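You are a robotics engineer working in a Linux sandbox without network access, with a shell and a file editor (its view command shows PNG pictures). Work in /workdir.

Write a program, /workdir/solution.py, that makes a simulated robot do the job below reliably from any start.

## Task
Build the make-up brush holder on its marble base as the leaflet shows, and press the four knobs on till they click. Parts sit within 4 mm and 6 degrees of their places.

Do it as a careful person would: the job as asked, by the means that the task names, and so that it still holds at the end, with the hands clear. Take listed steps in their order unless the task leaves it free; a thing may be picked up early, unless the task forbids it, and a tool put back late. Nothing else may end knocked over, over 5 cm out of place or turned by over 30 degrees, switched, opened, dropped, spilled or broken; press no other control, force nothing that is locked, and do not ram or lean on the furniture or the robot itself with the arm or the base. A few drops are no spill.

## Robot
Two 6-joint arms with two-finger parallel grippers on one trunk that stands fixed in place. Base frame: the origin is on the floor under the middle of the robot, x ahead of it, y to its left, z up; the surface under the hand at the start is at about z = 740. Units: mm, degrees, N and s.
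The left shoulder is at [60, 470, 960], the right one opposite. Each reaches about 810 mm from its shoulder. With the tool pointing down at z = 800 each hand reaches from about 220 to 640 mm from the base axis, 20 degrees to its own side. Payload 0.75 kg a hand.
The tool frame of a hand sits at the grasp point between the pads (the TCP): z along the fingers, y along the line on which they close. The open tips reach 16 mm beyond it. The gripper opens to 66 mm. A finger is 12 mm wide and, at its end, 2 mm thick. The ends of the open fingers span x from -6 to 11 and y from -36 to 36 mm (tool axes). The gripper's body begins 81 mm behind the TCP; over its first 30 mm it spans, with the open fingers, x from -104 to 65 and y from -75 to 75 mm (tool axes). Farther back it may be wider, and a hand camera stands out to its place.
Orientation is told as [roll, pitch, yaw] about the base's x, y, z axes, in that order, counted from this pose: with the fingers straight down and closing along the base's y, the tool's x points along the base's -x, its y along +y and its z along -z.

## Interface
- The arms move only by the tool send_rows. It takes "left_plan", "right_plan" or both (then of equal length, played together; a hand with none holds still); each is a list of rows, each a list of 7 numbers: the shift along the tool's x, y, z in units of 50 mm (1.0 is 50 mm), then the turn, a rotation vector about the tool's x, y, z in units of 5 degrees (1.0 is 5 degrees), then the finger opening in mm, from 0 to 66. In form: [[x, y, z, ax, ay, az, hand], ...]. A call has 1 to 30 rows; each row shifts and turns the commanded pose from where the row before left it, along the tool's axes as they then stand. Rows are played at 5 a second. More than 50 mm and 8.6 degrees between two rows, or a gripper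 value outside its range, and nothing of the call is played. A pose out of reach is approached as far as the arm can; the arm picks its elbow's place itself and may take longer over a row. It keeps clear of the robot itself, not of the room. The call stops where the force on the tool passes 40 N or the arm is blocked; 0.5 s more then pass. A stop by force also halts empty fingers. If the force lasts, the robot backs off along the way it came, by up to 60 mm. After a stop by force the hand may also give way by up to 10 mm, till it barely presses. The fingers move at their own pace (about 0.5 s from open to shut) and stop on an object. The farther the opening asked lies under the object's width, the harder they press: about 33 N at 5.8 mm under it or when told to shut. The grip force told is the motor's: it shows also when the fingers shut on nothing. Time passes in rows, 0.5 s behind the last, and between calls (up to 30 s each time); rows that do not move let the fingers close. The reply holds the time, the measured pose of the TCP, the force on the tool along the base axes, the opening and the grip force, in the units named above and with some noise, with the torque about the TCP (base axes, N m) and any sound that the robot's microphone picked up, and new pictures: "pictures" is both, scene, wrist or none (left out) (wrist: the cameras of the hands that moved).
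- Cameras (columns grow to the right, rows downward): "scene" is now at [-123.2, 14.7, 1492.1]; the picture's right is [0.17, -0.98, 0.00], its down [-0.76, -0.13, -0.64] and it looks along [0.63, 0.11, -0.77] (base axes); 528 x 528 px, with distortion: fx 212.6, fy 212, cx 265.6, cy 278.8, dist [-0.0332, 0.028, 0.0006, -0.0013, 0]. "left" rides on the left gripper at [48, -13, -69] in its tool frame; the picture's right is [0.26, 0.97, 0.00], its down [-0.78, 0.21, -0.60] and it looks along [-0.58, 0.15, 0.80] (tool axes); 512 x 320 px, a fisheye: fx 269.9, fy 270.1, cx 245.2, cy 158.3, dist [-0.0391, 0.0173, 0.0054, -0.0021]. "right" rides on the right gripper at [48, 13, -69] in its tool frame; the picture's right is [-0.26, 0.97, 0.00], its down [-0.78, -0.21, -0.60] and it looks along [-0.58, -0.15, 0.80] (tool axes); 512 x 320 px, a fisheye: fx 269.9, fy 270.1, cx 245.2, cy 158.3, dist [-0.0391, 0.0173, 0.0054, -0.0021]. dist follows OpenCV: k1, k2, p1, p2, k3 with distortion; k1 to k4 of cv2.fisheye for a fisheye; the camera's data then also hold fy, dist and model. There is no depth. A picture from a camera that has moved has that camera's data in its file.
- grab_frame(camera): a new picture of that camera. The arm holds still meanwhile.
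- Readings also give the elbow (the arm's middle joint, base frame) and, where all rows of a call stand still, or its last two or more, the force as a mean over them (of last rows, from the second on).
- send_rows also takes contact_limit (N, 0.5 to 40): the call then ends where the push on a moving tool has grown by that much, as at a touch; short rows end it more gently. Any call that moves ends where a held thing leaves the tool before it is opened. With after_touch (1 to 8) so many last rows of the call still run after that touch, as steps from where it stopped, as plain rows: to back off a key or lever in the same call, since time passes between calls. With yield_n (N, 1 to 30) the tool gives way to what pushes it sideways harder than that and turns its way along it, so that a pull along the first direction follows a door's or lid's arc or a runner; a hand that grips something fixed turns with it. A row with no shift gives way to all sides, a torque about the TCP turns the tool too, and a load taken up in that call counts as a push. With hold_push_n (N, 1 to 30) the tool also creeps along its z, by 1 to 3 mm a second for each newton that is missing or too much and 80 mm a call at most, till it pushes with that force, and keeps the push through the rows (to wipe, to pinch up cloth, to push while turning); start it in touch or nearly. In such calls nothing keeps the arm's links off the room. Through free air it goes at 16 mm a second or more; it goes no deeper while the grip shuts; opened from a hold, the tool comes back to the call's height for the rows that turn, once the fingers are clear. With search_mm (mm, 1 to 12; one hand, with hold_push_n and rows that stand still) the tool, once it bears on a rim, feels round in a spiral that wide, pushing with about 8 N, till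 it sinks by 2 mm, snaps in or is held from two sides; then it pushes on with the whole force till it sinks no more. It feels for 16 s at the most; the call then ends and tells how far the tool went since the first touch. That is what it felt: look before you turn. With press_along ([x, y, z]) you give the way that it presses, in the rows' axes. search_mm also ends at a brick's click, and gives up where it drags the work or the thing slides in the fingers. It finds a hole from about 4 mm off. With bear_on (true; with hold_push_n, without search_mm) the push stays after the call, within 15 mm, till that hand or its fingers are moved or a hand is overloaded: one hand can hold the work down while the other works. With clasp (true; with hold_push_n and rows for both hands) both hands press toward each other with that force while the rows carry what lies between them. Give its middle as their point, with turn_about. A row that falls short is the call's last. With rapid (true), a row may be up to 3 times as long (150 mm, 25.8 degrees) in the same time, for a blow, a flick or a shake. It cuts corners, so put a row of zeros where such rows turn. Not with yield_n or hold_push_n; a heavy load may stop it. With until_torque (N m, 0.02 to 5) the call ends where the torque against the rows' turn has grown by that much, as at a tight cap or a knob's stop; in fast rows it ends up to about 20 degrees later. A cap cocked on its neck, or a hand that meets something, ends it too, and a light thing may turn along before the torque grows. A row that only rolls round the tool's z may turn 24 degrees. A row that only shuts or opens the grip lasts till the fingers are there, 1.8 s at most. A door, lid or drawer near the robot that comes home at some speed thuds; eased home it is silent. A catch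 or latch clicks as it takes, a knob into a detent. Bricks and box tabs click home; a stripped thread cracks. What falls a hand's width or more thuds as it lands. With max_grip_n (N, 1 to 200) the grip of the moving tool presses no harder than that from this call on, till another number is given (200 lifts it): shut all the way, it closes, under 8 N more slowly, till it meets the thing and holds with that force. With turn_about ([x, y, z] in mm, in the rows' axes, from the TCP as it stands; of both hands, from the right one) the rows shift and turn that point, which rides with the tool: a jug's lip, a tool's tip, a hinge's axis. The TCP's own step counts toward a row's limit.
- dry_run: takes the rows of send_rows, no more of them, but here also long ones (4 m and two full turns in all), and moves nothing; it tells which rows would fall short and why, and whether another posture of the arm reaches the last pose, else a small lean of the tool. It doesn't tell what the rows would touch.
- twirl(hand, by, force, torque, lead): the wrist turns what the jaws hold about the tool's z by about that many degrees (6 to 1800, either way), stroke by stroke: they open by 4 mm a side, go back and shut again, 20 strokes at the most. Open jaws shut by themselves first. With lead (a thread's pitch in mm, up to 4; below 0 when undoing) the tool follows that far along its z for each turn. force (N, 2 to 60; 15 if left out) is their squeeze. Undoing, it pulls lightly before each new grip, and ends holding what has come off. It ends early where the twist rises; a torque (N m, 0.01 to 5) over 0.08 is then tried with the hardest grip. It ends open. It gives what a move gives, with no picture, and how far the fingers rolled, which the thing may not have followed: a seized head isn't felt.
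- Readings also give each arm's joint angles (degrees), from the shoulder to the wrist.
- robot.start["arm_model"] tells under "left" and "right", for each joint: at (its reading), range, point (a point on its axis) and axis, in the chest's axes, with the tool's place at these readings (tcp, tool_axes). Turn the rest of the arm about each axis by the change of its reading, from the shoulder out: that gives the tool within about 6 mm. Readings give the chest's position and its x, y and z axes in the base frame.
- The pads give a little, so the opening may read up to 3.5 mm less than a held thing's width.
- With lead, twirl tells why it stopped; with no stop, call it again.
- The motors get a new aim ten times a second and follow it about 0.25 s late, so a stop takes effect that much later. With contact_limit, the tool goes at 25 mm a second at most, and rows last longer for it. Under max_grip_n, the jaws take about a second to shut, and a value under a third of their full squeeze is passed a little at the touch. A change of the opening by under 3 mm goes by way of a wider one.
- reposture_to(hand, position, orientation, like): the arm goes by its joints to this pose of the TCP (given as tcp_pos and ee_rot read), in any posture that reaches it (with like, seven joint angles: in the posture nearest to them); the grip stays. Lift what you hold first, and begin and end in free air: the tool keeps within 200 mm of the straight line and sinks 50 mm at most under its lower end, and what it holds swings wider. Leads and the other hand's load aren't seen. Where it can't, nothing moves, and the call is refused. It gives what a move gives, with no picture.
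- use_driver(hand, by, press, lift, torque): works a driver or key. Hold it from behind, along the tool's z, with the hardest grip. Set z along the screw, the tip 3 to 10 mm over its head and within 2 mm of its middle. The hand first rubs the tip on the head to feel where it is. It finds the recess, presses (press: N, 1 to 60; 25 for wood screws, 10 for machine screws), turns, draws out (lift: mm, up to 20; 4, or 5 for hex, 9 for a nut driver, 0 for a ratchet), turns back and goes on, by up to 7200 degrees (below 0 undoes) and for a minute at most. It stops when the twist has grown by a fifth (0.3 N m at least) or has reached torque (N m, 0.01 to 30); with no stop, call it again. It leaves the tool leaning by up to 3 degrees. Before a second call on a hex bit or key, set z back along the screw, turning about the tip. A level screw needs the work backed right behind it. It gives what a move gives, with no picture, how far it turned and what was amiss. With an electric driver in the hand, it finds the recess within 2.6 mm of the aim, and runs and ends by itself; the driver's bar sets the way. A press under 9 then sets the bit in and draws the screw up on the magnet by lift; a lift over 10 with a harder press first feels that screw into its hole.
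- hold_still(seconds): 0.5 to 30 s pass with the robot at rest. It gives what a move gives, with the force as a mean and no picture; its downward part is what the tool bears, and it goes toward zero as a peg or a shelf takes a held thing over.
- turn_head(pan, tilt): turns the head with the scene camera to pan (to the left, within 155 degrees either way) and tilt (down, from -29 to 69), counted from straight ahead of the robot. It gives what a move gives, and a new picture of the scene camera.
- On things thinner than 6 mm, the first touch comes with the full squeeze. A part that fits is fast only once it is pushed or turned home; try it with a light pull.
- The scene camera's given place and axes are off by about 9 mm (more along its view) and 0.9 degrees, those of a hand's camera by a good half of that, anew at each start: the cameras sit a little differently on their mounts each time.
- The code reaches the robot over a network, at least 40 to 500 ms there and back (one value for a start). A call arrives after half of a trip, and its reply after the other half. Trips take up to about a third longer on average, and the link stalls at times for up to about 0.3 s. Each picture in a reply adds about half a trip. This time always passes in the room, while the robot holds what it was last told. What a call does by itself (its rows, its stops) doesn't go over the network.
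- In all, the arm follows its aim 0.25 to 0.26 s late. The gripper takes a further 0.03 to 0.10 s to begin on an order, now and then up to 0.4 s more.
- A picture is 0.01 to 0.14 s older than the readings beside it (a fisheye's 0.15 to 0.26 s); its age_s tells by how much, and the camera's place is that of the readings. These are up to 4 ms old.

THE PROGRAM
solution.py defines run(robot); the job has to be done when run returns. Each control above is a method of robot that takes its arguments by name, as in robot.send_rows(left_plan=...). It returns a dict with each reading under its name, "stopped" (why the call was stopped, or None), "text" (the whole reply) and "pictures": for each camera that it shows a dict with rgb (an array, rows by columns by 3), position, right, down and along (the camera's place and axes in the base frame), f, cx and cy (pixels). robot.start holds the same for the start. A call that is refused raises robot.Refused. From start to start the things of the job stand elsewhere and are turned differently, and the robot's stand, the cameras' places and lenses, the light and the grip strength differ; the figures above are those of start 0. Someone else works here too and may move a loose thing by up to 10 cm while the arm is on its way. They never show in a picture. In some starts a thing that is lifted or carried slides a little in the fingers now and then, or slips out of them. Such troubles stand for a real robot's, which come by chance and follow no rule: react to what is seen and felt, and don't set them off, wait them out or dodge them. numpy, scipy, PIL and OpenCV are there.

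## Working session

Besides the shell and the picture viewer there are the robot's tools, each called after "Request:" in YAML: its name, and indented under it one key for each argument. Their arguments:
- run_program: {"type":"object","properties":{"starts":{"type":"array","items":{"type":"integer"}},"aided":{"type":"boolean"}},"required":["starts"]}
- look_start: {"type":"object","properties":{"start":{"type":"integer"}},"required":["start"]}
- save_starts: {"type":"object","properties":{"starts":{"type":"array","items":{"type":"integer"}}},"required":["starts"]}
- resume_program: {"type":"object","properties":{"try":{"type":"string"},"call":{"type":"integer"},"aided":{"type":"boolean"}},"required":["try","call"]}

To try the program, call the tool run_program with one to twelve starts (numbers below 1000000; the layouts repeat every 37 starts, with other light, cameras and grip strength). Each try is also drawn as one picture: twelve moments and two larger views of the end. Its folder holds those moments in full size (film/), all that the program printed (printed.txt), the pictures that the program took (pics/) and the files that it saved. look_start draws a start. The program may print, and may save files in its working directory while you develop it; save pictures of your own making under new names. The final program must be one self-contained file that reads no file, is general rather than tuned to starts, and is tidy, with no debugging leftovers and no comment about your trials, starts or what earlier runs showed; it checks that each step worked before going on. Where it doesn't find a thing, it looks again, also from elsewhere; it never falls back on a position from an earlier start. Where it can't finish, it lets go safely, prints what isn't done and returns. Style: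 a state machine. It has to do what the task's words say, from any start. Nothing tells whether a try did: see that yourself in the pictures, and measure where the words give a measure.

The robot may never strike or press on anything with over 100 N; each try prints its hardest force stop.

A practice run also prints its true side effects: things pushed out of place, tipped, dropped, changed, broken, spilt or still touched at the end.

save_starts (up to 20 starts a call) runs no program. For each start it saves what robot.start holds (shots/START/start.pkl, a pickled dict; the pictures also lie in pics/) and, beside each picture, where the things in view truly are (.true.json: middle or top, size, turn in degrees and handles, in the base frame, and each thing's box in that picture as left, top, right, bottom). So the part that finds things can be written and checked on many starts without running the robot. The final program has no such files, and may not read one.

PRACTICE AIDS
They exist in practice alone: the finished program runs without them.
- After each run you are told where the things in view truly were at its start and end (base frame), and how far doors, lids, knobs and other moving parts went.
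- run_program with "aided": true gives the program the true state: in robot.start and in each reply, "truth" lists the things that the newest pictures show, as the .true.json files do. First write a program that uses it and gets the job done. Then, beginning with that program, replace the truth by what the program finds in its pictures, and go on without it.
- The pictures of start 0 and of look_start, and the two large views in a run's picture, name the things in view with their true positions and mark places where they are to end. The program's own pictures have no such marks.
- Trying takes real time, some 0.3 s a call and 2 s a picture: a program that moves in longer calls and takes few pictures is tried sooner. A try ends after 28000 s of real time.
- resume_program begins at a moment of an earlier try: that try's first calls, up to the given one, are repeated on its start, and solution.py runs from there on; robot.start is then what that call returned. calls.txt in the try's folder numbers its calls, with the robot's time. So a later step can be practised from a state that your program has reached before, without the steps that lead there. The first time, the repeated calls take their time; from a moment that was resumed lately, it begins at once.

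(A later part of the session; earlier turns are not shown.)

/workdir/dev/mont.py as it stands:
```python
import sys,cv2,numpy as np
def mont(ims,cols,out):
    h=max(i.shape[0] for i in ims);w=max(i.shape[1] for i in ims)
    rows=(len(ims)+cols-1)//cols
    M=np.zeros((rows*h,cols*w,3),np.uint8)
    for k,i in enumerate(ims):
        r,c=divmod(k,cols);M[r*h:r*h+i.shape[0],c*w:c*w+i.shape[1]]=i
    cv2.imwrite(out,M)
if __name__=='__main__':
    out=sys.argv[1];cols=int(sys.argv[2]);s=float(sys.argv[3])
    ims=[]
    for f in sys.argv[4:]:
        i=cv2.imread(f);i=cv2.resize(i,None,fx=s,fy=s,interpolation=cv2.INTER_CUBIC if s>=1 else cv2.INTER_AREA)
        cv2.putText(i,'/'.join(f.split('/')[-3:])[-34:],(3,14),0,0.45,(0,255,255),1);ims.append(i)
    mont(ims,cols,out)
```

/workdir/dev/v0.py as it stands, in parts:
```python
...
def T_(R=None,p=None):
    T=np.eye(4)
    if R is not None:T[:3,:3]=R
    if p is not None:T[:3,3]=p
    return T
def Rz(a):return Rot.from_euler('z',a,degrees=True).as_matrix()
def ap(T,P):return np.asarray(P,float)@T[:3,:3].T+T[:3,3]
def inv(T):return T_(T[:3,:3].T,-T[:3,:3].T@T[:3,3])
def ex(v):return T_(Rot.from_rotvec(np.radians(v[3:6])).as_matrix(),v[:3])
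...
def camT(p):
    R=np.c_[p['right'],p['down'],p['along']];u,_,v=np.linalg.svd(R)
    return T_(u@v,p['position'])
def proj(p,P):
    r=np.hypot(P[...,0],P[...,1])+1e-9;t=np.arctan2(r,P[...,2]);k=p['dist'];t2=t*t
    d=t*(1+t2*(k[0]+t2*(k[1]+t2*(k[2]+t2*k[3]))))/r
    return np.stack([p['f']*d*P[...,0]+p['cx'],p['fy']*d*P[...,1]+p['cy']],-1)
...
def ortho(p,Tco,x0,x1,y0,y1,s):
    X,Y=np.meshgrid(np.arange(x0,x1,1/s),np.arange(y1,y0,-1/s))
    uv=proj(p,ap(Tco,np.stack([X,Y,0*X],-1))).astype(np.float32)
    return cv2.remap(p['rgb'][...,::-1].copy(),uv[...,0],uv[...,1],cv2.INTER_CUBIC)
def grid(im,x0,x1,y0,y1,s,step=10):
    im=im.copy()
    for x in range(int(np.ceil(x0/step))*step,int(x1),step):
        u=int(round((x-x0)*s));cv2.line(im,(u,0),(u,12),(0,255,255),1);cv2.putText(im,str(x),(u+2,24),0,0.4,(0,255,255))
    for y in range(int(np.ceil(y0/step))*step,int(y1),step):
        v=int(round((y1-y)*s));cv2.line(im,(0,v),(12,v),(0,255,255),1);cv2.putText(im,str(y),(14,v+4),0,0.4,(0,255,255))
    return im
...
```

```bash
cd /workdir; ls runs; cut -c1-600 runs/004*/printed.txt | grep -v -e '^right_' -e chest -e head | tr -s ' '
```

```text
002_start1
003_start0
004_start4
{'stopped': None, 'text': 'every row is in reach', 'every row is in reach': '', 'pictures': {}}
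t: 1.3
left_tcp_pos: [316.9, 156.6, 1075.5]
left_ee_rot: [0.7, 0.5, -0.2]
left_ft_force: [1.1, 0.0, 0.0]
left_ft_torque: [0.05, 0.04, 0.02]
left_width: 66.1
left_gripper_force: 0.1
left_joint angles: [50.7, 9.8, 0.0, 74.6, 0.0, 96.5, 50.4]
left_elbow: [129.1, 385.0, 1246.0]
t: 2.7
left_tcp_pos: [409.9, 64.5, 842.5]
left_ee_rot: [0.7, 1.3, -19.9]
left_ft_force: [-9.2, 10.4, 0.7]
left_ft_torque: [0.21, 0.04, 0.01]
left_width: 66.1
left_gripper_force: 0.1
left_joint angles: [49.2, 44.9, 0.0, 62.2, 0.1, 74.4, 29.2]
left_elbow: [226.0, 277.9, 1130.1]
0 [415. 61. 850.] [ 0. 0. -20.] [410.5, 64.4, 842.2] [0.6, 1.2, -19.9] [49.1, 45.0, 0.0, 62.2, 0.1, 74.2, 29.2] [-7.5, 9.8, 1.4] 3.4
hold [410.9, 64.0, 842.1] [0.5, 1.1, -19.8] [-6.4, 8.8, 1.6]
hold [411.6, 63.7, 842.0] [0.5, 1.1, -19.8] [-5.6, 6.5, 1.1]
hold [411.8, 63.5, 841.9] [0.5, 1.0, -19.8] [-3.7, 5.3, 1.9]
t2 [415. 61. 847.] [ 0. 0. -20.] [412.5, 62.9, 841.4] [0.3, 0.8, -19.8] [49.1, 45.2, 0.0, 61.9, 0.1, 73.8, 29.2] [-0.4, 0.6, 3.4] 14.9
t2 [415. 61. 844.] [ 0. 0. -20.] [412.8, 62.4, 838.9] [0.2, 0.7, -19.9] [49.1, 45.4, 0.0, 61.9, 0.1, 73.4, 29.1] [0.4, -1.1, 2.0] 15.7
t2 [415. 61. 841.] [ 0. 0. -20.] [412.8, 62.4, 837.2] [0.2, 0.6, -19.9] [49.1, 45.4, 0.0, 62.3, 0.2, 72.9, 29.1] [1.3, -0.8, 3.7] 16.4
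t2 [415. 61. 838.] [ 0. 0. -20.] [412.8, 63.2, 832.2] [0.4, 0.9, -19.9] [49.0, 45.9, 0.0, 62.3, 0.2, 72.8, 29.0] [-4.0, 4.3, 2.0] 17.2
t2 [415. 61. 835.] [ 0. 0. -20.] [413.2, 62.9, 830.0] [0.3, 0.8, -19.9] [49.0, 46.2, 0.0, 62.3, 0.2, 72.4, 29.0] [-2.9, 2.7, 3.4] 18.0
t2 [415. 61. 832.] [ 0. 0. -20.] [413.8, 62.4, 827.8] [0.2, 0.6, -19.9] [49.0, 46.3, 0.0, 62.5, 0.2, 71.8, 29.0] [1.0, -0.4, 3.5] 18.8
t2 [415. 61. 829.] [ 0. 0. -20.] [414.0, 62.1, 825.4] [0.2, 0.6, -19.9] [49.0, 46.5, 0.0, 62.5, 0.2, 71.6, 29.0] [0.5, -0.7, 3.4] 19.5
t2 [415. 61. 826.] [ 0. 0. -20.] [413.3, 62.9, 822.4] [0.2, 0.6, -19.9] [49.0, 46.6, 0.0, 63.1, 0.2, 71.0, 29.0] [0.0, -1.1, 4.1] 20.3
t2 [415. 61. 823.] [ 0. 0. -20.] [413.4, 62.4, 819.0] [0.2, 0.6, -19.9] [49.0, 46.9, 0.0, 63.2, 0.2, 70.6, 29.0] [-0.1, 0.4, 3.0] 21.1
t2 [415. 61. 826.] [ 0. 0. -20.] [413.1, 62.7, 818.7] [0.2, 0.7, -19.9] [49.0, 46.9, 0.0, 63.2, 0.2, 70.7, 29.0] [-0.3, 1.5, 1.5] 21.9
t2 [415. 61. 829.] [ 0. 0. -20.] [412.1, 64.0, 818.6] [0.4, 1.1, -19.9] [49.0, 46.9, 0.0, 63.2, 0.2, 71.1, 29.0] [-7.5, 6.1, 0.3] 22.6
t2 [415. 61. 832.] [ 0. 0. -20.] [411.4, 64.5, 818.5] [0.6, 1.3, -19.9] [49.0, 46.9, 0.0, 63.2, 0.2, 71.4, 29.0] [-2.7, 2.5, -1.5] 23.4
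t2 [415. 61. 835.] [ 0. 0. -20.] [410.7, 65.7, 819.2] [0.8, 1.7, -19.8] [49.0, 46.9, 0.0, 63.1, 0.2, 71.9, 29.0] [-4.4, 4.2, -2.4] 24.2
t2 [415. 61. 838.] [ 0. 0. -20.] [410.7, 65.6, 820.3] [0.8, 1.8, -19.8] [49.0, 46.9, 0.0, 62.8, 0.2, 72.2, 29.0] [-4.0, 4.6, -2.4] 25.0
t2 [415. 61. 841.] [ 0. 0. -20.] [410.6, 65.9, 821.6] [0.9, 1.9, -19.8] [49.0, 46.9, 0.0, 62.6, 0.2, 72.7, 29.0] [-2.8, 2.8, -3.9] 25.8
t2 [415. 61. 844.] [ 0. 0. -20.] [411.0, 65.7, 824.2] [1.0, 2.1, -19.8] [49.0, 46.9, 0.0, 62.1, 0.2, 73.3, 29.0] [-1.8, 2.2, -3.7] 26.5
t2 [415. 61. 847.] [ 0. 0. -20.] [410.7, 65.7, 825.4] [1.0, 2.2, -19.8] [49.0, 46.9, 0.0, 61.9, 0.2, 73.7, 29.0] [-0.8, 2.0, -4.5] 27.3
t2 [415. 61. 850.] [ 0. 0. -20.] [410.6, 65.8, 826.7] [1.1, 2.3, -19.8] [49.0, 46.9, 0.0, 61.7, 0.2, 74.0, 29.0] [1.2, -1.6, -5.3] 28.1
t0 [413.5 61. 850. ] [ 0. 0. -20.] [410.7, 65.7, 827.8] [1.1, 2.2, -19.8] [49.0, 46.7, 0.0, 61.7, 0.2, 74.1, 29.0] [8.8, -9.6, -4.7] 28.9
t0 [412. 61. 850.] [ 0. 0. -20.] [409.2, 65.5, 829.7] [1.1, 2.2, -19.8] [49.1, 46.4, 0.0, 62.1, 0.2, 74.1, 29.2] [12.8, -15.1, -3.0] 29.6
t0 [410.5 61. 850. ] [ 0. 0. -20.] [407.4, 66.2, 829.4] [1.1, 2.2, -19.8] [49.2, 46.0, 0.0, 62.8, 0.2, 73.7, 29.3] [12.6, -14.1, -3.7] 30.4
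t0 [409. 61. 850.] [ 0. 0. -20.] [406.7, 66.6, 828.8] [1.1, 2.2, -19.8] [49.2, 45.9, 0.0, 63.1, 0.2, 73.5, 29.3] [12.0, -14.5, -3.8] 31.2
t0 [407.5 61. 850. ] [ 0. 0. -20.] [405.1, 66.6, 829.0] [1.1, 2.2, -19.8] [49.4, 45.7, 0.0, 63.6, 0.2, 73.2, 29.4] [11.0, -14.0, -3.2] 32.0
t0 [406. 61. 850.] [ 0. 0. -20.] [403.7, 66.9, 829.1] [1.0, 2.1, -19.8] [49.5, 45.3, 0.0, 64.1, 0.2, 73.0, 29.5] [12.6, -14.1, -4.5] 32.7
t0 [404.5 61. 850. ] [ 0. 0. -20.] [402.6, 66.7, 829.7] [1.0, 2.1, -19.8] [49.6, 45.1, 0.0, 64.4, 0.2, 72.9, 29.7] [11.4, -14.2, -2.6] 33.5
t0 [403. 61. 850.] [ 0. 0. -20.] [400.9, 67.7, 829.7] [1.1, 2.1, -19.8] [49.7, 44.8, 0.0, 65.1, 0.2, 72.6, 29.7] [12.5, -13.0, -3.5] 34.3
t0 [404.5 61. 850. ] [ 0. 0. -20.] [400.7, 67.5, 829.9] [1.0, 2.1, -19.8] [49.7, 44.7, 0.0, 65.1, 0.2, 72.6, 29.8] [-1.0, 0.9, -5.2] 35.1
t0 [406. 61. 850.] [ 0. 0. -20.] [401.9, 66.3, 832.6] [0.9, 1.9, -19.8] [49.7, 44.7, 0.0, 64.6, 0.2, 72.8, 29.8] [-1.9, 3.1, -3.1] 35.9
t0 [407.5 61. 850. ] [ 0. 0. -20.] [403.2, 64.3, 835.4] [0.7, 1.6, -19.8] [49.7, 44.7, 0.0, 64.1, 0.2, 73.0, 29.8] [-4.8, 6.2, -1.9] 36.6
t0 [409. 61. 850.] [ 0. 0. -20.] [404.0, 64.8, 836.1] [0.7, 1.6, -19.8] [49.6, 44.7, 0.0, 63.9, 0.2, 73.1, 29.7] [-5.3, 6.6, -1.7] 37.4
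t0 [410.5 61. 850. ] [ 0. 0. -20.] [405.5, 64.0, 838.5] [0.6, 1.4, -19.8] [49.5, 44.7, 0.0, 63.4, 0.2, 73.4, 29.6] [-6.2, 6.6, -0.4] 38.2
t0 [412. 61. 850.] [ 0. 0. -20.] [407.5, 63.6, 840.5] [0.5, 1.2, -19.8] [49.4, 44.7, 0.0, 63.0, 0.2, 73.6, 29.5] [-8.4, 9.6, -0.6] 38.9
t0 [413.5 61. 850. ] [ 0. 0. -20.] [409.1, 63.3, 842.0] [0.4, 1.0, -19.8] [49.3, 44.7, 0.0, 62.7, 0.2, 73.7, 29.4] [-9.5, 10.8, 0.4] 39.7
t0 [415. 61. 850.] [ 0. 0. -20.] [410.9, 63.0, 842.4] [0.3, 1.0, -19.8] [49.2, 45.0, 0.0, 62.1, 0.2, 74.0, 29.2] [-10.5, 10.9, 1.0] 40.5
t1 [415. 59.5 850. ] [ 0. 0. -20.] [411.1, 62.6, 841.7] [0.4, 1.0, -19.8] [49.2, 45.1, 0.0, 62.0, 0.2, 74.0, 29.2] [-9.1, 11.2, 0.8] 41.3
t1 [415. 58. 850.] [ 0. 0. -20.] [412.3, 61.5, 841.9] [0.3, 0.9, -19.8] [49.2, 45.4, 0.0, 61.3, 0.2, 74.3, 29.2] [-9.6, 11.6, 0.6] 42.1
t1 [415. 56.5 850. ] [ 0. 0. -20.] [412.6, 61.1, 841.4] [0.3, 0.9, -19.8] [49.2, 45.6, 0.0, 61.1, 0.2, 74.3, 29.2] [-9.8, 11.9, -0.2] 42.8
t1 [415. 55. 850.] [ 0. 0. -20.] [413.4, 60.0, 841.6] [0.3, 0.9, -19.8] [49.2, 45.9, 0.0, 60.5, 0.2, 74.6, 29.3] [-10.2, 11.1, 0.1] 43.6
t1 [415. 53.5 850. ] [ 0. 0. -20.] [413.0, 57.7, 841.5] [0.4, 1.0, -19.8] [49.4, 46.4, 0.0, 59.6, 0.2, 75.1, 29.4] [-10.3, 11.2, 1.2] 44.4
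t1 [415. 52. 850.] [ 0. 0. -20.] [413.9, 56.7, 841.3] [0.4, 1.0, -19.8] [49.4, 46.7, 0.0, 59.1, 0.2, 75.3, 29.5] [-9.6, 11.5, 0.0] 45.2
t1 [415. 50.5 850. ] [ 0. 0. -20.] [413.4, 55.2, 842.5] [0.4, 1.0, -19.8] [49.5, 46.8, 0.0, 58.6, 0.2, 75.6, 29.6] [-9.7, 12.1, 1.0] 46.0
t1 [415. 49. 850.] [ 0. 0. -20.] [413.5, 52.5, 842.4] [0.3, 0.9, -19.9] [49.7, 47.2, 0.0, 57.8, 0.2, 76.0, 29.7] [-10.1, 11.6, 0.5] 46.7
t1 [415. 50.5 850. ] [ 0. 0. -20.] [413.6, 52.4, 842.4] [0.3, 0.9, -19.9] [49.7, 47.3, 0.0, 57.8, 0.2, 76.0, 29.7] [0.0, 0.3, 2.5] 47.5
t1 [415. 52. 850.] [ 0. 0. -20.] [412.1, 54.1, 839.2] [0.5, 1.3, -19.8] [49.7, 47.3, 0.0, 58.4, 0.2, 75.7, 29.7] [5.4, -7.6, 0.9] 48.3
t1 [415. 53.5 850. ] [ 0. 0. -20.] [410.9, 55.4, 836.9] [0.6, 1.4, -19.8] [49.7, 47.3, 0.0, 58.9, 0.2, 75.5, 29.7] [6.5, -8.1, 0.5] 49.1
t1 [415. 55. 850.] [ 0. 0. -20.] [410.6, 56.6, 834.7] [0.7, 1.6, -19.8] [49.6, 47.2, 0.0, 59.3, 0.2, 75.3, 29.7] [8.0, -10.9, -0.9] 49.8
t1 [415. 56.5 850. ] [ 0. 0. -20.] [410.8, 59.2, 832.0] [0.9, 1.9, -19.8] [49.4, 47.2, 0.0, 59.9, 0.2, 75.0, 29.5] [9.7, -11.8, -2.3] 50.6
t1 [415. 58. 850.] [ 0. 0. -20.] [409.5, 60.6, 829.5] [1.0, 2.1, -19.8] [49.4, 47.2, 0.0, 60.4, 0.2, 74.7, 29.5] [12.7, -14.0, -2.2] 51.4
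t1 [415. 59.5 850. ] [ 0. 0. -20.] [410.4, 61.4, 829.2] [1.0, 2.1, -19.8] [49.3, 47.2, 0.0, 60.6, 0.2, 74.6, 29.4] [12.0, -14.3, -2.9] 52.2
t1 [415. 61. 850.] [ 0. 0. -20.] [410.6, 64.5, 827.9] [1.0, 2.2, -19.8] [49.1, 46.9, 0.0, 61.4, 0.2, 74.2, 29.2] [12.8, -14.5, -4.1] 53.0
r0 [415. 61. 850.] [ -0.9 -0.3 -20. ] [410.7, 65.0, 828.7] [0.4, 1.8, -19.9] [48.9, 46.3, 0.0, 62.4, 0.6, 73.1, 28.8] [12.1, -13.6, -3.4] 53.7
r0 [415. 61. 850.] [ -1.9 -0.7 -20. ] [410.7, 64.0, 828.8] [-0.4, 1.3, -20.1] [48.8, 45.7, 0.0, 63.4, 1.1, 71.9, 28.3] [13.2, -14.2, -3.3] 54.5
r0 [415. 61. 850.] [ -2.8 -1. -20. ] [410.3, 64.2, 828.9] [-1.4, 1.3, -20.1] [48.5, 45.2, 0.0, 64.3, 2.0, 71.0, 27.7] [12.4, -14.0, -3.2] 55.3
r0 [415. 61. 850.] [ -3.8 -1.4 -20. ] [410.0, 65.0, 829.6] [-2.5, 0.6, -19.9] [48.2, 44.2, 0.0, 66.2, 2.7, 69.0, 27.3] [10.9, -13.8, -3.0] 56.2
r0 [415. 61. 850.] [ -4.7 -1.7 -19.9] [409.5, 64.7, 829.6] [-3.5, 0.6, -20.1] [48.0, 43.9, 0.0, 66.8, 3.6, 68.3, 26.5] [11.8, -12.4, -4.0] 56.9
r0 [415. 61. 850.] [ -3.8 -1.4 -20. ] [410.4, 66.9, 829.5] [-3.0, 0.6, -20.1] [47.9, 43.8, 0.0, 67.0, 3.1, 68.5, 26.7] [0.7, -0.6, -5.1] 57.7
r0 [415. 61. 850.] [ -2.8 -1. -20. ] [411.2, 66.0, 834.7] [-2.2, 0.4, -20.0] [48.2, 43.8, 0.0, 65.9, 2.3, 69.7, 27.3] [-4.6, 5.5, -2.4] 58.5
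r0 [415. 61. 850.] [ -1.9 -0.7 -20. ] [412.1, 64.7, 841.2] [-1.6, 0.4, -20.0] [48.4, 43.8, 0.0, 64.6, 1.7, 71.3, 27.8] [-7.7, 9.8, -0.3] 59.3
r0 [415. 61. 850.] [ -0.9 -0.3 -20. ] [411.8, 65.1, 842.8] [-0.7, 0.5, -20.0] [48.7, 44.0, 0.0, 63.9, 0.9, 72.3, 28.4] [-9.6, 11.1, 0.8] 60.0
r0 [415. 61. 850.] [ 0. 0. -20.] [412.9, 63.9, 842.0] [0.5, 0.9, -20.0] [49.0, 45.2, 0.0, 61.8, 0.0, 74.2, 29.0] [-5.9, 8.6, 1.1] 61.0
r1 [415. 61. 850.] [ 0.3 -0.9 -20. ] [413.0, 63.3, 840.3] [1.0, 0.3, -20.0] [49.3, 45.2, 0.0, 62.1, -0.8, 73.5, 29.5] [4.5, -5.4, 1.1] 61.8
r1 [415. 61. 850.] [ 0.7 -1.9 -20. ] [413.0, 64.4, 835.8] [1.4, -0.1, -20.0] [49.4, 45.2, 0.0, 63.0, -1.3, 72.4, 29.8] [8.3, -10.4, -0.8] 62.6
r1 [415. 61. 850.] [ 1. -2.8 -20. ] [411.5, 65.9, 829.4] [1.9, -0.7, -20.0] [49.7, 45.0, 0.0, 64.6, -2.1, 70.8, 30.4] [11.5, -13.3, -2.9] 63.4
r1 [415. 61. 850.] [ 1.4 -3.8 -20. ] [412.1, 66.1, 829.4] [2.5, -1.3, -19.9] [49.9, 44.9, 0.0, 64.9, -2.9, 70.4, 31.0] [11.1, -12.9, -4.0] 64.2
r1 [415. 61. 850.] [ 1.7 -4.7 -20.1] [411.5, 65.3, 830.0] [2.6, -2.6, -20.2] [50.3, 44.1, 0.0, 66.3, -3.8, 68.8, 31.6] [10.6, -13.1, -3.6] 65.1
r1 [415. 61. 850.] [ 1.4 -3.8 -20. ] [409.7, 65.2, 831.2] [2.3, -2.0, -20.1] [50.3, 44.1, 0.0, 66.1, -3.2, 69.4, 31.3] [-2.2, 2.0, -3.4] 65.9
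r1 [415. 61. 850.] [ 1. -2.8 -20. ] [411.0, 64.5, 837.1] [1.9, -1.5, -20.0] [50.0, 44.1, 0.0, 64.9, -2.5, 70.8, 30.8] [-5.8, 7.4, -1.0] 66.7
r1 [415. 61. 850.] [ 0.7 -1.9 -20. ] [410.2, 64.7, 840.3] [1.5, -0.7, -20.2] [49.8, 44.1, 0.0, 64.2, -1.7, 71.9, 30.1] [-8.4, 8.7, -0.2] 67.6
r1 [415. 61. 850.] [ 0.3 -0.9 -20. ] [410.4, 63.9, 841.9] [1.0, -0.1, -20.2] [49.5, 44.3, 0.0, 63.5, -0.9, 72.7, 29.5] [-9.5, 11.3, 0.5] 68.3
r1 [415. 61. 850.] [ 0. 0. -20.] [410.6, 65.2, 842.1] [0.5, 0.7, -20.2] [49.2, 44.5, 0.0, 63.1, -0.1, 73.3, 28.9] [-9.2, 11.0, 0.4] 69.1
r2 [415. 61. 850.] [ 0. 0. -21.] [410.6, 65.1, 842.3] [0.5, 0.7, -20.7] [49.1, 44.5, 0.0, 63.0, -0.1, 73.4, 28.5] [-9.6, 10.5, 0.9] 69.9
r2 [415. 61. 850.] [ 0. 0. -22.] [410.7, 65.0, 841.7] [0.5, 0.8, -21.7] [49.1, 44.6, 0.0, 63.0, -0.1, 73.4, 27.4] [-8.0, 10.2, 0.3] 70.7
r2 [415. 61. 850.] [ 0. 0. -23.] [410.8, 64.9, 841.8] [0.5, 0.7, -22.6] [49.1, 44.6, 0.0, 62.9, -0.1, 73.4, 26.5] [-9.9, 11.2, 0.7] 71.4
r2 [415. 61. 850.] [ 0. 0. -24.] [411.0, 64.7, 842.0] [0.4, 0.7, -23.6] [49.1, 44.6, 0.0, 62.9, -0.1, 73.4, 25.5] [-9.4, 10.6, 0.3] 72.2
r2 [415. 61. 850.] [ 0. 0. -25.] [411.5, 64.2, 842.2] [0.6, 1.0, -24.8] [49.1, 45.0, 0.0, 62.1, -0.1, 74.1, 24.4] [-8.9, 8.6, 0.3] 73.0
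r2 [415. 61. 850.] [ 0. 0. -24.] [411.6, 64.1, 842.2] [0.6, 1.0, -24.4] [49.1, 45.0, 0.0, 62.1, -0.1, 74.1, 24.7] [-7.2, 8.0, -0.5] 73.8
r2 [415. 61. 850.] [ 0. 0. -23.] [411.6, 64.1, 842.2] [0.6, 1.0, -23.4] [49.1, 45.0, 0.0, 62.0, -0.1, 74.1, 25.8] [-4.0, 5.0, 1.0] 74.5
r2 [415. 61. 850.] [ 0. 0. -22.] [411.7, 64.1, 842.2] [0.6, 1.0, -22.4] [49.1, 45.0, 0.0, 62.0, -0.1, 74.1, 26.7] [-4.6, 4.7, 0.4] 75.3
r2 [415. 61. 850.] [ 0. 0. -21.] [411.8, 63.9, 842.6] [0.6, 0.9, -21.1] [49.1, 45.0, 0.0, 61.9, -0.1, 74.2, 28.0] [-9.8, 10.9, 0.3] 76.1
r2 [415. 61. 850.] [ 0. 0. -20.] [411.9, 63.9, 842.6] [0.7, 0.9, -20.4] [49.1, 45.1, 0.0, 61.9, -0.1, 74.2, 28.7] [-0.7, -0.3, 2.2] 76.9
hold [411.8, 64.1, 842.0] [0.7, 1.0, -20.4] [0.1, 0.6, 1.7]
hold [411.8, 64.2, 841.3] [0.7, 1.0, -20.4] [-0.7, -0.1, 1.6]
hold [411.8, 64.2, 840.9] [0.7, 1.0, -20.3] [-1.0, 1.1, 0.0]
t: 93.5
left_tcp_pos: [411.8, 64.2, 840.9]
left_ee_rot: [0.7, 1.0, -20.3]
left_ft_force: [-1.0, 1.1, 0.0]
left_mean force: [-0.53, 0.58, 0.94]
left_ft_torque: [0.07, 0.02, -0.05]
left_width: 66.1
left_gripper_force: 0.0
left_joint angles: [49.1, 45.2, 0.0, 62.0, -0.1, 74.1, 28.7]
left_elbow: [226.9, 276.9, 1129.0]
```

```bash
cd /workdir; cat > dev/kin.py <<'E'
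from v0 import *
R0=np.diag([-1.,1,-1])
def rpy(r,p,y): return Rot.from_euler('xyz',[r,p,y],degrees=True).as_matrix()@R0
def pose(r,h): return T_(rpy(*r[h+'_ee_rot']),r[h+'_tcp_pos'])
J=[0,1,3,4,5,6]
class Kin:
    def __init__(s,start,h):
        m=start['arm_model'][h];c=np.array([0,0,960.])
        s.q0=np.array(m['at'])[J];s.pt=np.array(m['point'])[J]+c;s.ax=np.array(m['axis'])[J];s.ax/=np.linalg.norm(s.ax,axis=1)[:,None]
        u,_,v=np.linalg.svd(np.array(m['tool_axes']).T);s.M=T_(u@v,np.array(m['tcp'])+c);s.rng=np.array(m['range'])[J]
    def fk(s,q,jac=False):
        T=np.eye(4);A=[];P=[]
        Rs=Rot.from_rotvec(s.ax*np.radians(q-s.q0)[:,None]).as_matrix()
        for R,p,a in zip(Rs,s.pt,s.ax):
            A.append(T[:3,:3]@a);P.append(ap(T,p));T=T@T_(R,p-R@p)
        T=T@s.M
        if not jac:return T
        A=np.array(A);return T,np.r_[np.cross(A,T[:3,3]-np.array(P)).T*np.pi/180,A.T]
    def ik(s,T,q):
        q=np.array(q,float)
        for _ in range(30):
            F,Jm=s.fk(q,True);e=np.r_[T[:3,3]-F[:3,3],np.degrees(Rot.from_matrix(T[:3,:3]@F[:3,:3].T).as_rotvec())]
            if abs(e).max()<1e-4:break
            d=np.linalg.solve(Jm,e);q+=d*min(1,15/abs(d).max())
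        return q
E
cat > dev/plot.py <<'E'
import numpy as np,cv2
def plot(series,w=900,h=220,title='',scatter=False):
    im=np.full((h,w,3),255,np.uint8);cols=[(0,0,220),(0,150,0),(220,0,0),(0,140,220),(200,0,200),(100,100,0)]
    series=[(np.arange(len(s)),np.asarray(s,float)) if not isinstance(s,tuple) else (np.asarray(s[0],float),np.asarray(s[1],float)) for s in series]
    x0=min(np.nanmin(s[0]) for s in series);x1=max(np.nanmax(s[0]) for s in series)+1e-9;y0=min(np.nanmin(s[1]) for s in series);y1=max(np.nanmax(s[1]) for s in series)+1e-9
    X=lambda x:(50+(x-x0)/(x1-x0)*(w-60));Y=lambda y:(h-20-(y-y0)/(y1-y0)*(h-40))
    def ticks(a,b):
        st=10**np.floor(np.log10((b-a)/3));st*=[m for m in (1,2,5,10) if (b-a)/(st*m)<9][0]
        return np.arange(np.ceil(a/st)*st,b,st)
    for t in ticks(y0,y1):cv2.line(im,(50,int(Y(t))),(w,int(Y(t))),(225,225,225));cv2.putText(im,'%g'%round(t,4),(2,int(Y(t))+4),0,0.4,(0,0,0))
    for t in ticks(x0,x1):cv2.line(im,(int(X(t)),10),(int(X(t)),h-20),(225,225,225));cv2.putText(im,'%g'%round(t,4),(int(X(t))-8,h-5),0,0.4,(0,0,0))
    for (x,y),c in zip(series,cols):
        m=np.isfinite(y);P=np.c_[X(x[m]),Y(y[m])].astype(np.int32)
        if not scatter:cv2.polylines(im,[P],False,c,1,cv2.LINE_AA)
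        for p in P:cv2.circle(im,tuple(int(v) for v in p),2,c,-1)
    cv2.putText(im,title,(55,14),0,0.5,(0,0,0));return im
E
cat > dev/ef.py <<'E'
from v0 import *
def seg_samples(segs,step=2.0,margin=0.8):
    P=[];D=[];I=[]
    for k,(a,b) in enumerate(segs):
        a=np.array(a,float);b=np.array(b,float);L=np.linalg.norm(b-a);n=max(1,int((L-2*margin)/step)+1)
        t=np.linspace(margin,L-margin,n) if n>1 else np.array([L/2])
        P.append(a+np.outer(t,(b-a)/L));D.append(np.tile((b-a)/L,(n,1)));I+= [k]*n
    return np.concatenate(P),np.concatenate(D),np.array(I)
def loop(pts,z=0): return [((*pts[i],z),(*pts[(i+1)%len(pts)],z)) for i in range(len(pts))]
def base_segs(a=44,s=8.3,L=39,w=1.9,H=60):
    S=[]
    for k in range(4):
        R=Rz(90*k)
        E=[((H,-54,0),(H,54,0))]+loop([(a-s,a-s),(a+s,a-s),(a+s,a+s),(a-s,a+s)])+[((w,-w,0),(L,-w,0)),((L,-w,0),(L,w,0)),((L,w,0),(w,w,0))]
        S+=[(R@p,R@q) for p,q in E]
    return S
def find_edges(img,bad,uv,n,rng,tang=1.5):
    s=np.arange(-rng-1,rng+1.01,0.5);t=np.c_[n[:,1],-n[:,0]]
    prof=0;B=0
    for o in (-tang,0,tang):
        X=(uv[:,None]+n[:,None]*s[None,:,None]+t[:,None]*o).astype(np.float32)
        prof=prof+cv2.remap(img,X[...,0],X[...,1],cv2.INTER_LINEAR)
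        B=B+cv2.remap(bad,X[...,0],X[...,1],cv2.INTER_NEAREST,borderValue=1)
    g=np.linalg.norm(prof[:,2:]-prof[:,:-2],axis=-1)/3;s=s[1:-1];g[B[:,1:-1]>0]=0
    k=np.argmax(g[:,1:-1]*np.exp(-0.5*(s[1:-1]/rng)**2),1)+1;i=np.arange(len(k))
    a,b,c=g[i,k-1],g[i,k],g[i,k+1];ok=(b>=a)&(b>=c)&(a>0)&(c>0)
    return s[k]+0.25*(a-c)/np.minimum(a-2*b+c,-1e-6),np.where(ok,b,0)
def prep(p):
    rgb=p['rgb'].astype(np.float32)
    dark=cv2.morphologyEx((cv2.GaussianBlur(rgb,(0,0),1).max(-1)<48).astype(np.uint8),cv2.MORPH_OPEN,np.ones((9,9),np.uint8))
    return np.log(cv2.GaussianBlur(rgb,(0,0),0.6)+20),cv2.dilate(dark,np.ones((9,9),np.uint8)).astype(np.float32)
def meas(p,pre,T,P,D,rng):
    uv=proj(p,ap(T,P));d=proj(p,ap(T,P+0.2*D))-uv;d/=np.linalg.norm(d,axis=1)[:,None];n=np.c_[-d[:,1],d[:,0]]
    o,g=find_edges(*pre,uv,n,rng);return uv+n*o[:,None],n,g
def fit(p,T,P,D,rngs=(14,10,7,5,3,2,2)):
    pre=prep(p)
    for rng in rngs:
        e,n,g=meas(p,pre,T,P,D,rng);m=g>0.06
        f=lambda v:((proj(p,ap(T@ex(v),P[m]))-e[m])*n[m]).sum(1)
        s=least_squares(f,np.zeros(6),loss='cauchy',f_scale=rng/6,max_nfev=15);T=T@ex(s.x)
    return T,s.fun,m
E
python - <<'E'
import sys;sys.path.insert(0,'dev')
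from kin import *
from ef import *
from plot import plot
from mont import mont
np.set_printoptions(precision=2,suppress=True,linewidth=150)
st,log=pickle.load(open('runs/004_start4/log.pkl','rb'))
K=Kin(st,'left')
QC=[];QM=[];Q=[]
for tag,p,R,r in log:
    q=np.array(r['left_joint angles'])[J];Q.append(q);QM.append(K.ik(pose(r,'left'),q));QC.append(K.ik(T_(R,p),q))
QC,QM,Q=map(np.array,(QC,QM,Q));print((QM-Q).mean(0),(QM-Q).std(0))
Tb=T_(Rz(67-90),[401,61,757])
P,D,I=seg_samples(base_segs())
p=log[0][3]['pictures']['left']
cv2.imwrite('tmp/b.png',grid(ortho(p,inv(camT(p))@Tb,-80,80,-80,80,3),-80,80,-80,80,3))
ims=[plot([QC[:,j],QM[:,j]],title='j%d'%j,w=800) for j in range(6)]
mont(ims+[cv2.resize(cv2.imread('tmp/b.png'),(220,220))],2,'tmp/a.png')
E
```

```text
[ 0.   -0.01  0.01 -0.01 -0.01  0.  ] [0.03 0.04 0.06 0.04 0.06 0.05]
```

View /workdir/tmp/a.png

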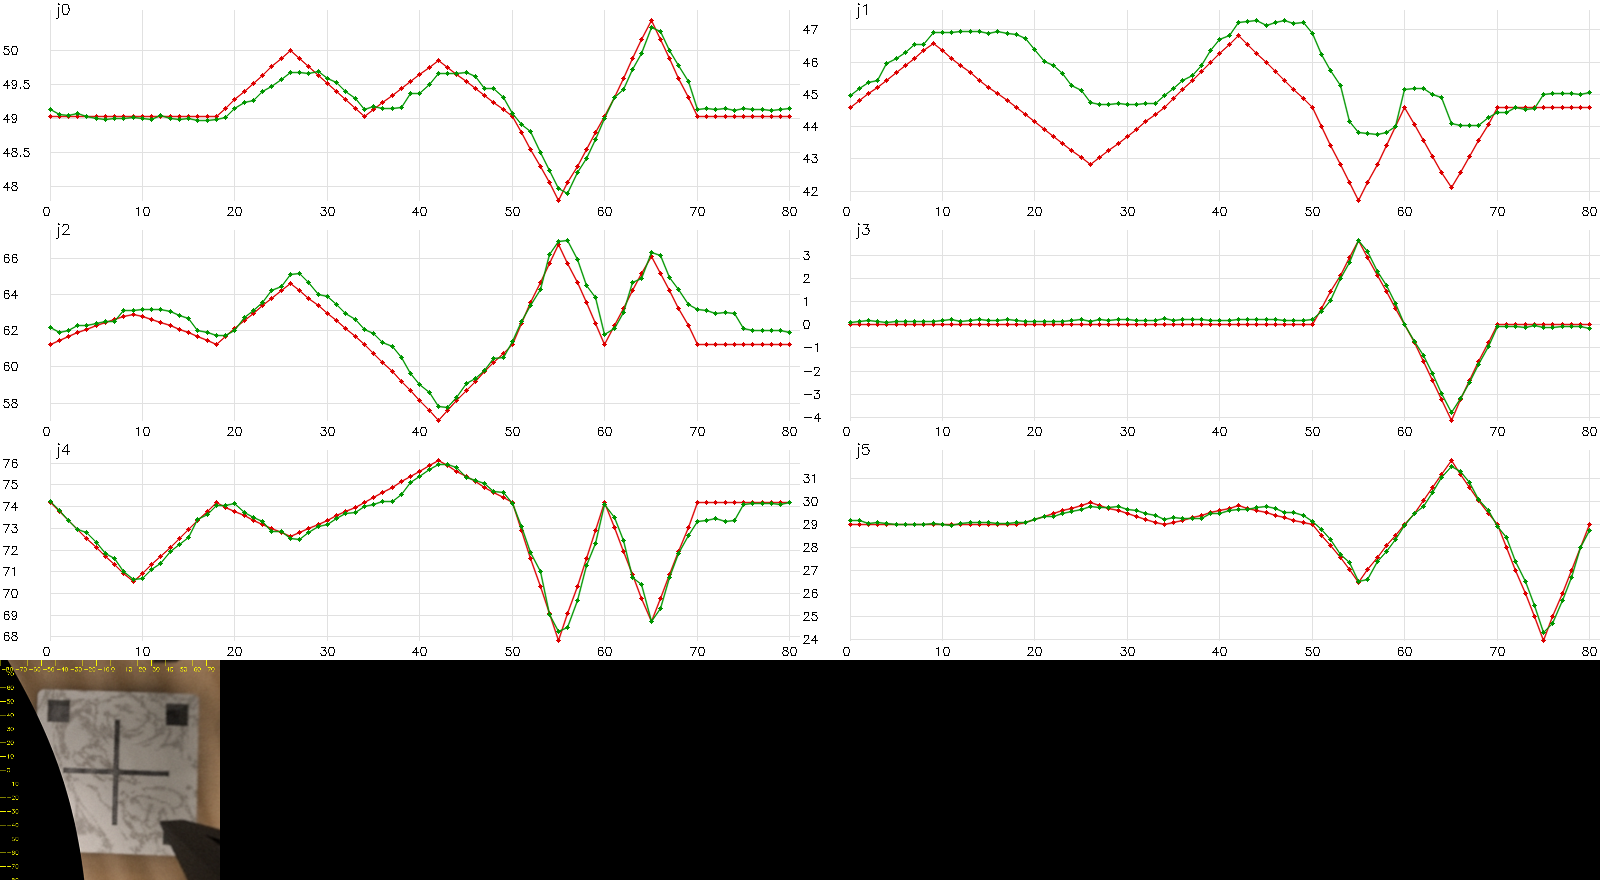

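```bash
cd /workdir; python - <<'E'
import sys;sys.path.insert(0,'dev')
from kin import *
from ef import *
from plot import plot
from mont import mont
np.set_printoptions(precision=2,suppress=True,linewidth=150)
st,log=pickle.load(open('runs/004_start4/log.pkl','rb'))
K=Kin(st,'left')
Tb=T_(Rz(67-90),[401,61,757])
P,D,I=seg_samples(base_segs())
p=log[0][3]['pictures']['left']
T,res,m=fit(p,inv(camT(p))@Tb@ex([-2.5,-1,0,0,0,-1.5]),P,D)
W=camT(p)@T
E=[];A=[];data=[]
for tag,pp,R,r in log:
    p=r['pictures']['left']
    T,res,m=fit(p,inv(camT(p))@W,P,D,(7,5,3,2,2));W=camT(p)@T
    X=inv(pose(r,'left'))@camT(p)
    true=Tb@inv(T)@inv(X);rd=pose(r,'left')
    E.append(np.r_[true[:3,3]-rd[:3,3],np.degrees(Rot.from_matrix(true[:3,:3]@rd[:3,:3].T).as_rotvec())]);A.append(np.median(abs(res)));data.append((p,T))
E=np.array(E);print(E.mean(0),np.mean(A),lg(X))
pickle.dump(data,open('tmp/basefits.pkl','wb'))
ims=[plot([E[:,j]],title='e%d'%j,w=800) for j in range(6)]
mont(ims,2,'tmp/a.png')
# geometry
from scipy.optimize import least_squares
rows=[]
g0=np.array([44,8.3,39,1.9,60]);S0=base_segs(*g0)
def pts(g):
    S=base_segs(*g);A=np.array([s[0] for s in S]);B=np.array([s[1] for s in S]);A0=np.array([s[0] for s in S0]);B0=np.array([s[1] for s in S0])
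    t=((P-A0[I])*D).sum(1)/np.linalg.norm(B0-A0,axis=1)[I];return A[I]+(B-A)[I]*t[:,None]
sub=data[::6];M=[meas(p,prep(p),T,P,D,2) for p,T in sub]
def f(v):
    Q=pts([*v[:4],60]);return np.concatenate([((proj(p,ap(T@ex(v[4+6*i:10+6*i]),Q))-e)*n).sum(1)[g>0.08] for i,((p,T),(e,n,g)) in enumerate(zip(sub,M))])
s=least_squares(f,np.r_[g0[:4],np.zeros(6*len(sub))],loss='cauchy',f_scale=0.3,max_nfev=10);print(s.x[:4],np.median(abs(s.fun)))
E
```

```text
[-4.26  1.02  2.3   1.38 -0.12  1.93] 0.15686047557283683 [ 47.77 -13.09 -70.12 -31.05 -24.02  72.47]
[43.85  8.06 38.67  1.71] 0.10904225053530339
```

View /workdir/tmp/a.png

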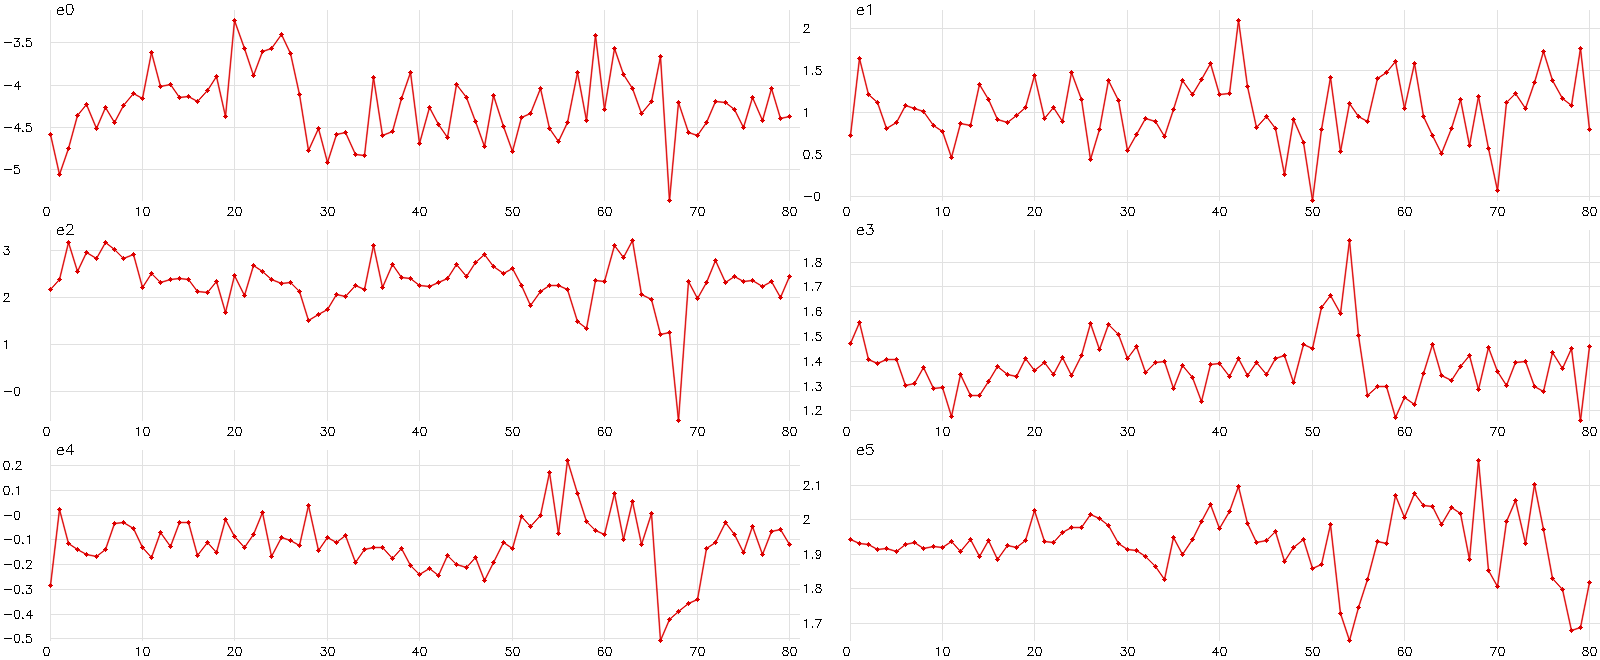

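```bash
cd /workdir; python - <<'E'
import sys,json;sys.path.insert(0,'dev')
from kin import *
from plot import plot
from mont import mont
np.set_printoptions(precision=2,suppress=True,linewidth=150)
st,log=pickle.load(open('runs/004_start4/log.pkl','rb'))
K=Kin(st,'left')
E=[];TA=[]
for tag,p,R,r in log:
    q=K.ik(pose(r,'left'),np.array(r['left_joint angles'])[J]);E.append(K.ik(T_(R,p),q)-q)
    _,Jm=K.fk(q,True);TA.append((Jm[:3].T*180/np.pi/1000)@r['left_ft_force']+Jm[3:].T@r['left_ft_torque'])
E=np.array(E);TA=np.array(TA)
for j in range(6):
    c=np.polyfit(E[:,j],TA[:,j],1);print(j,'Nm/deg',c,'range',TA[:,j].min().round(2),TA[:,j].max().round(2),'corr',np.corrcoef(E[:,j],TA[:,j])[0,1].round(2))
ims=[];acc={'left':[],'right':[]}
for s in range(20):
    d=pickle.load(open(f'shots/{s}/start.pkl','rb'))
    if s<4:print(s,[lg(inv(pose(d,h))@camT(d['pictures'][h])) for h in acc])
    for h in acc:acc[h].append(d['pictures'][h]['rgb'])
    p=d['pictures']['scene'];X,Y=np.meshgrid(np.arange(900,100,-3.),np.arange(600,-600,-3.),indexing='ij')
    P=ap(inv(camT(p)),np.stack([X,Y,0*X+745],-1))
    uv=cv2.projectPoints(P.reshape(-1,3),np.zeros(3),np.zeros(3),np.array([[p['f'],0,p['cx']],[0,p['fy'],p['cy']],[0,0,1]]),p['dist'])[0].reshape(*X.shape,2).astype(np.float32)
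    im=cv2.remap(p['rgb'][...,::-1].copy(),uv[...,0],uv[...,1],cv2.INTER_CUBIC)
    for x in (200,300):cv2.line(im,(0,(900-x)//3),(400,(900-x)//3),(0,255,0))
    cv2.circle(im,((600-470)//3,(900-60)//3),480//3,(255,255,0));cv2.circle(im,((600+470)//3,(900-60)//3),640//3,(255,0,255))
    cv2.putText(im,str(s),(3,16),0,0.6,(0,255,255));ims.append(im)
mont(ims,5,'tmp/a.png')
E
```

```text
0 Nm/deg [-0.09  0.03] range -0.64 0.9 corr -0.05
1 Nm/deg [0.16 0.6 ] range -2.1 2.67 corr 0.1
2 Nm/deg [-4.9  -2.67] range -4.76 4.22 corr -0.8
3 Nm/deg [-0.08 -0.03] range -0.23 0.25 corr -0.1
4 Nm/deg [ 4.44 -0.39] range -3.74 2.83 corr 0.62
5 Nm/deg [-0.02 -0.01] range -0.06 0.04 corr -0.18
0 [array([ 47.29, -12.73, -70.45, -31.16, -24.05,  72.45]), array([ 47.89,  13.18, -70.89, -25.75, -33.45, 100.89])]
1 [array([ 47.99, -13.35, -70.43, -31.22, -23.94,  72.52]), array([ 47.25,  12.86, -70.97, -25.82, -33.33, 100.89])]
2 [array([ 48.34, -12.97, -70.63, -31.17, -23.96,  72.47]), array([ 47.17,  12.7 , -71.05, -25.65, -33.34, 100.78])]
3 [array([ 48.21, -11.95, -70.23, -31.09, -23.9 ,  72.48]), array([ 47.93,  12.08, -71.12, -25.59, -33.3 , 100.8 ])]
```

View /workdir/tmp/a.png

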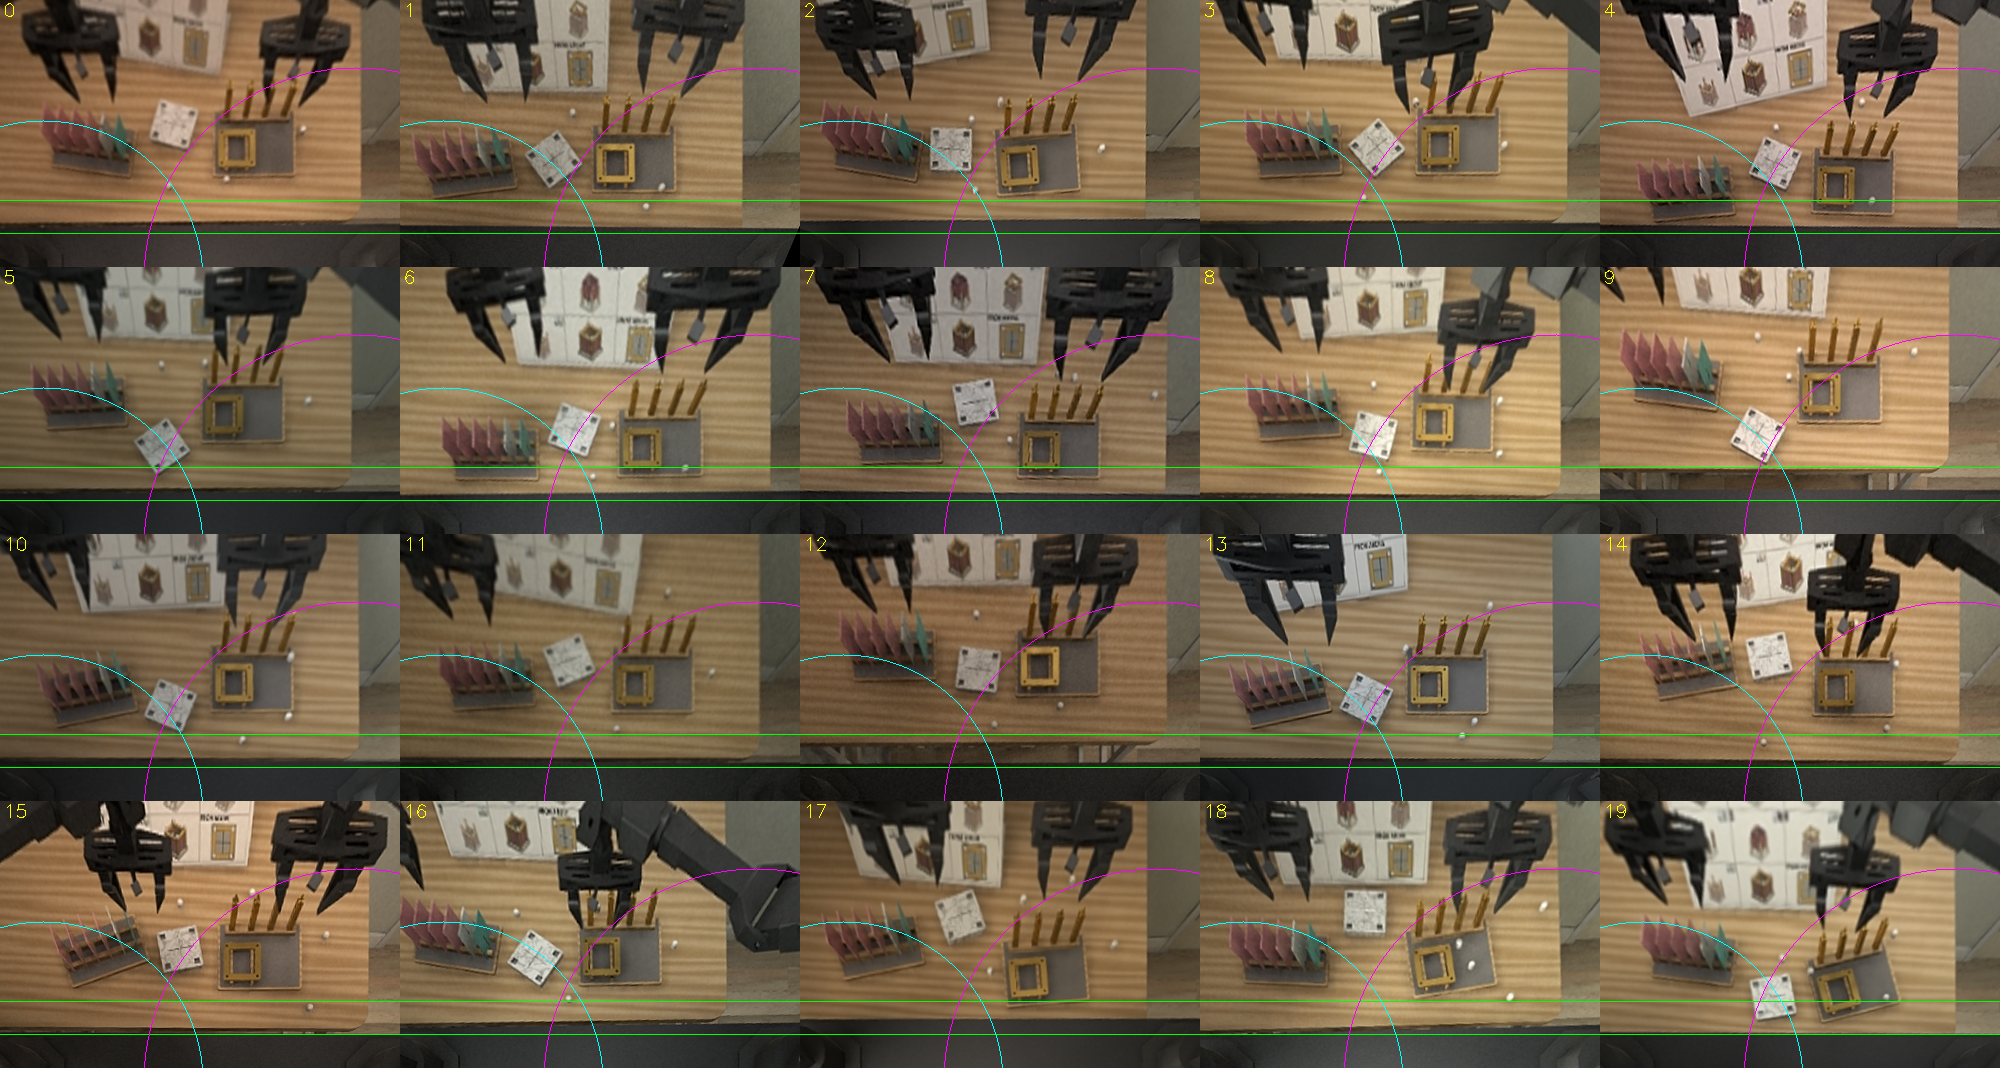

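```bash
cd /workdir; python - <<'E'
import sys,json,glob,re;sys.path.insert(0,'dev')
from kin import *
from mont import mont
np.set_printoptions(precision=2,suppress=True,linewidth=150)
st,log=pickle.load(open('runs/004_start4/log.pkl','rb'))
X=np.array([lg(inv(pose(r,'left'))@camT(r['pictures']['left'])) for _,_,_,r in log]);print(X.mean(0),X.std(0),lg(inv(pose(st,'left'))@camT(st['pictures']['left'])))
ims=[]
for h in ('left','right'):
  XS=[]
  for s in range(20):
    d=pickle.load(open(f'shots/{s}/start.pkl','rb'));p=d['pictures'][h]
    XS.append(lg(inv(pose(d,h))@camT(p)))
    if s<6 and h=='left':
        im=(255*(p['rgb'][...,::-1]/255.)**0.6).astype(np.uint8).copy()
        for sg in (-1,1):
            for x in (-6,6):
                u=proj(p,ap(inv(camT(p))@pose(d,h),[x,33*sg,16]));cv2.circle(im,(int(u[0]),int(u[1])),2,(0,0,255),-1)
        ims.append(im[::-1,::-1])
  print(h,np.mean(XS,0),np.std(XS,0))
mont(ims,3,'tmp/a.png')
E
```

```text
[ 47.86 -13.19 -70.17 -31.1  -24.03  72.49] [0.15 0.15 0.15 0.03 0.04 0.03] [ 47.96 -13.11 -70.25 -31.05 -24.04  72.46]
left [ 47.8  -12.77 -70.25 -31.14 -23.97  72.46] [0.42 0.39 0.17 0.05 0.06 0.05]
right [ 47.46  12.59 -70.51 -25.67 -33.36 100.8 ] [0.84 0.42 1.01 0.06 0.06 0.06]
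```

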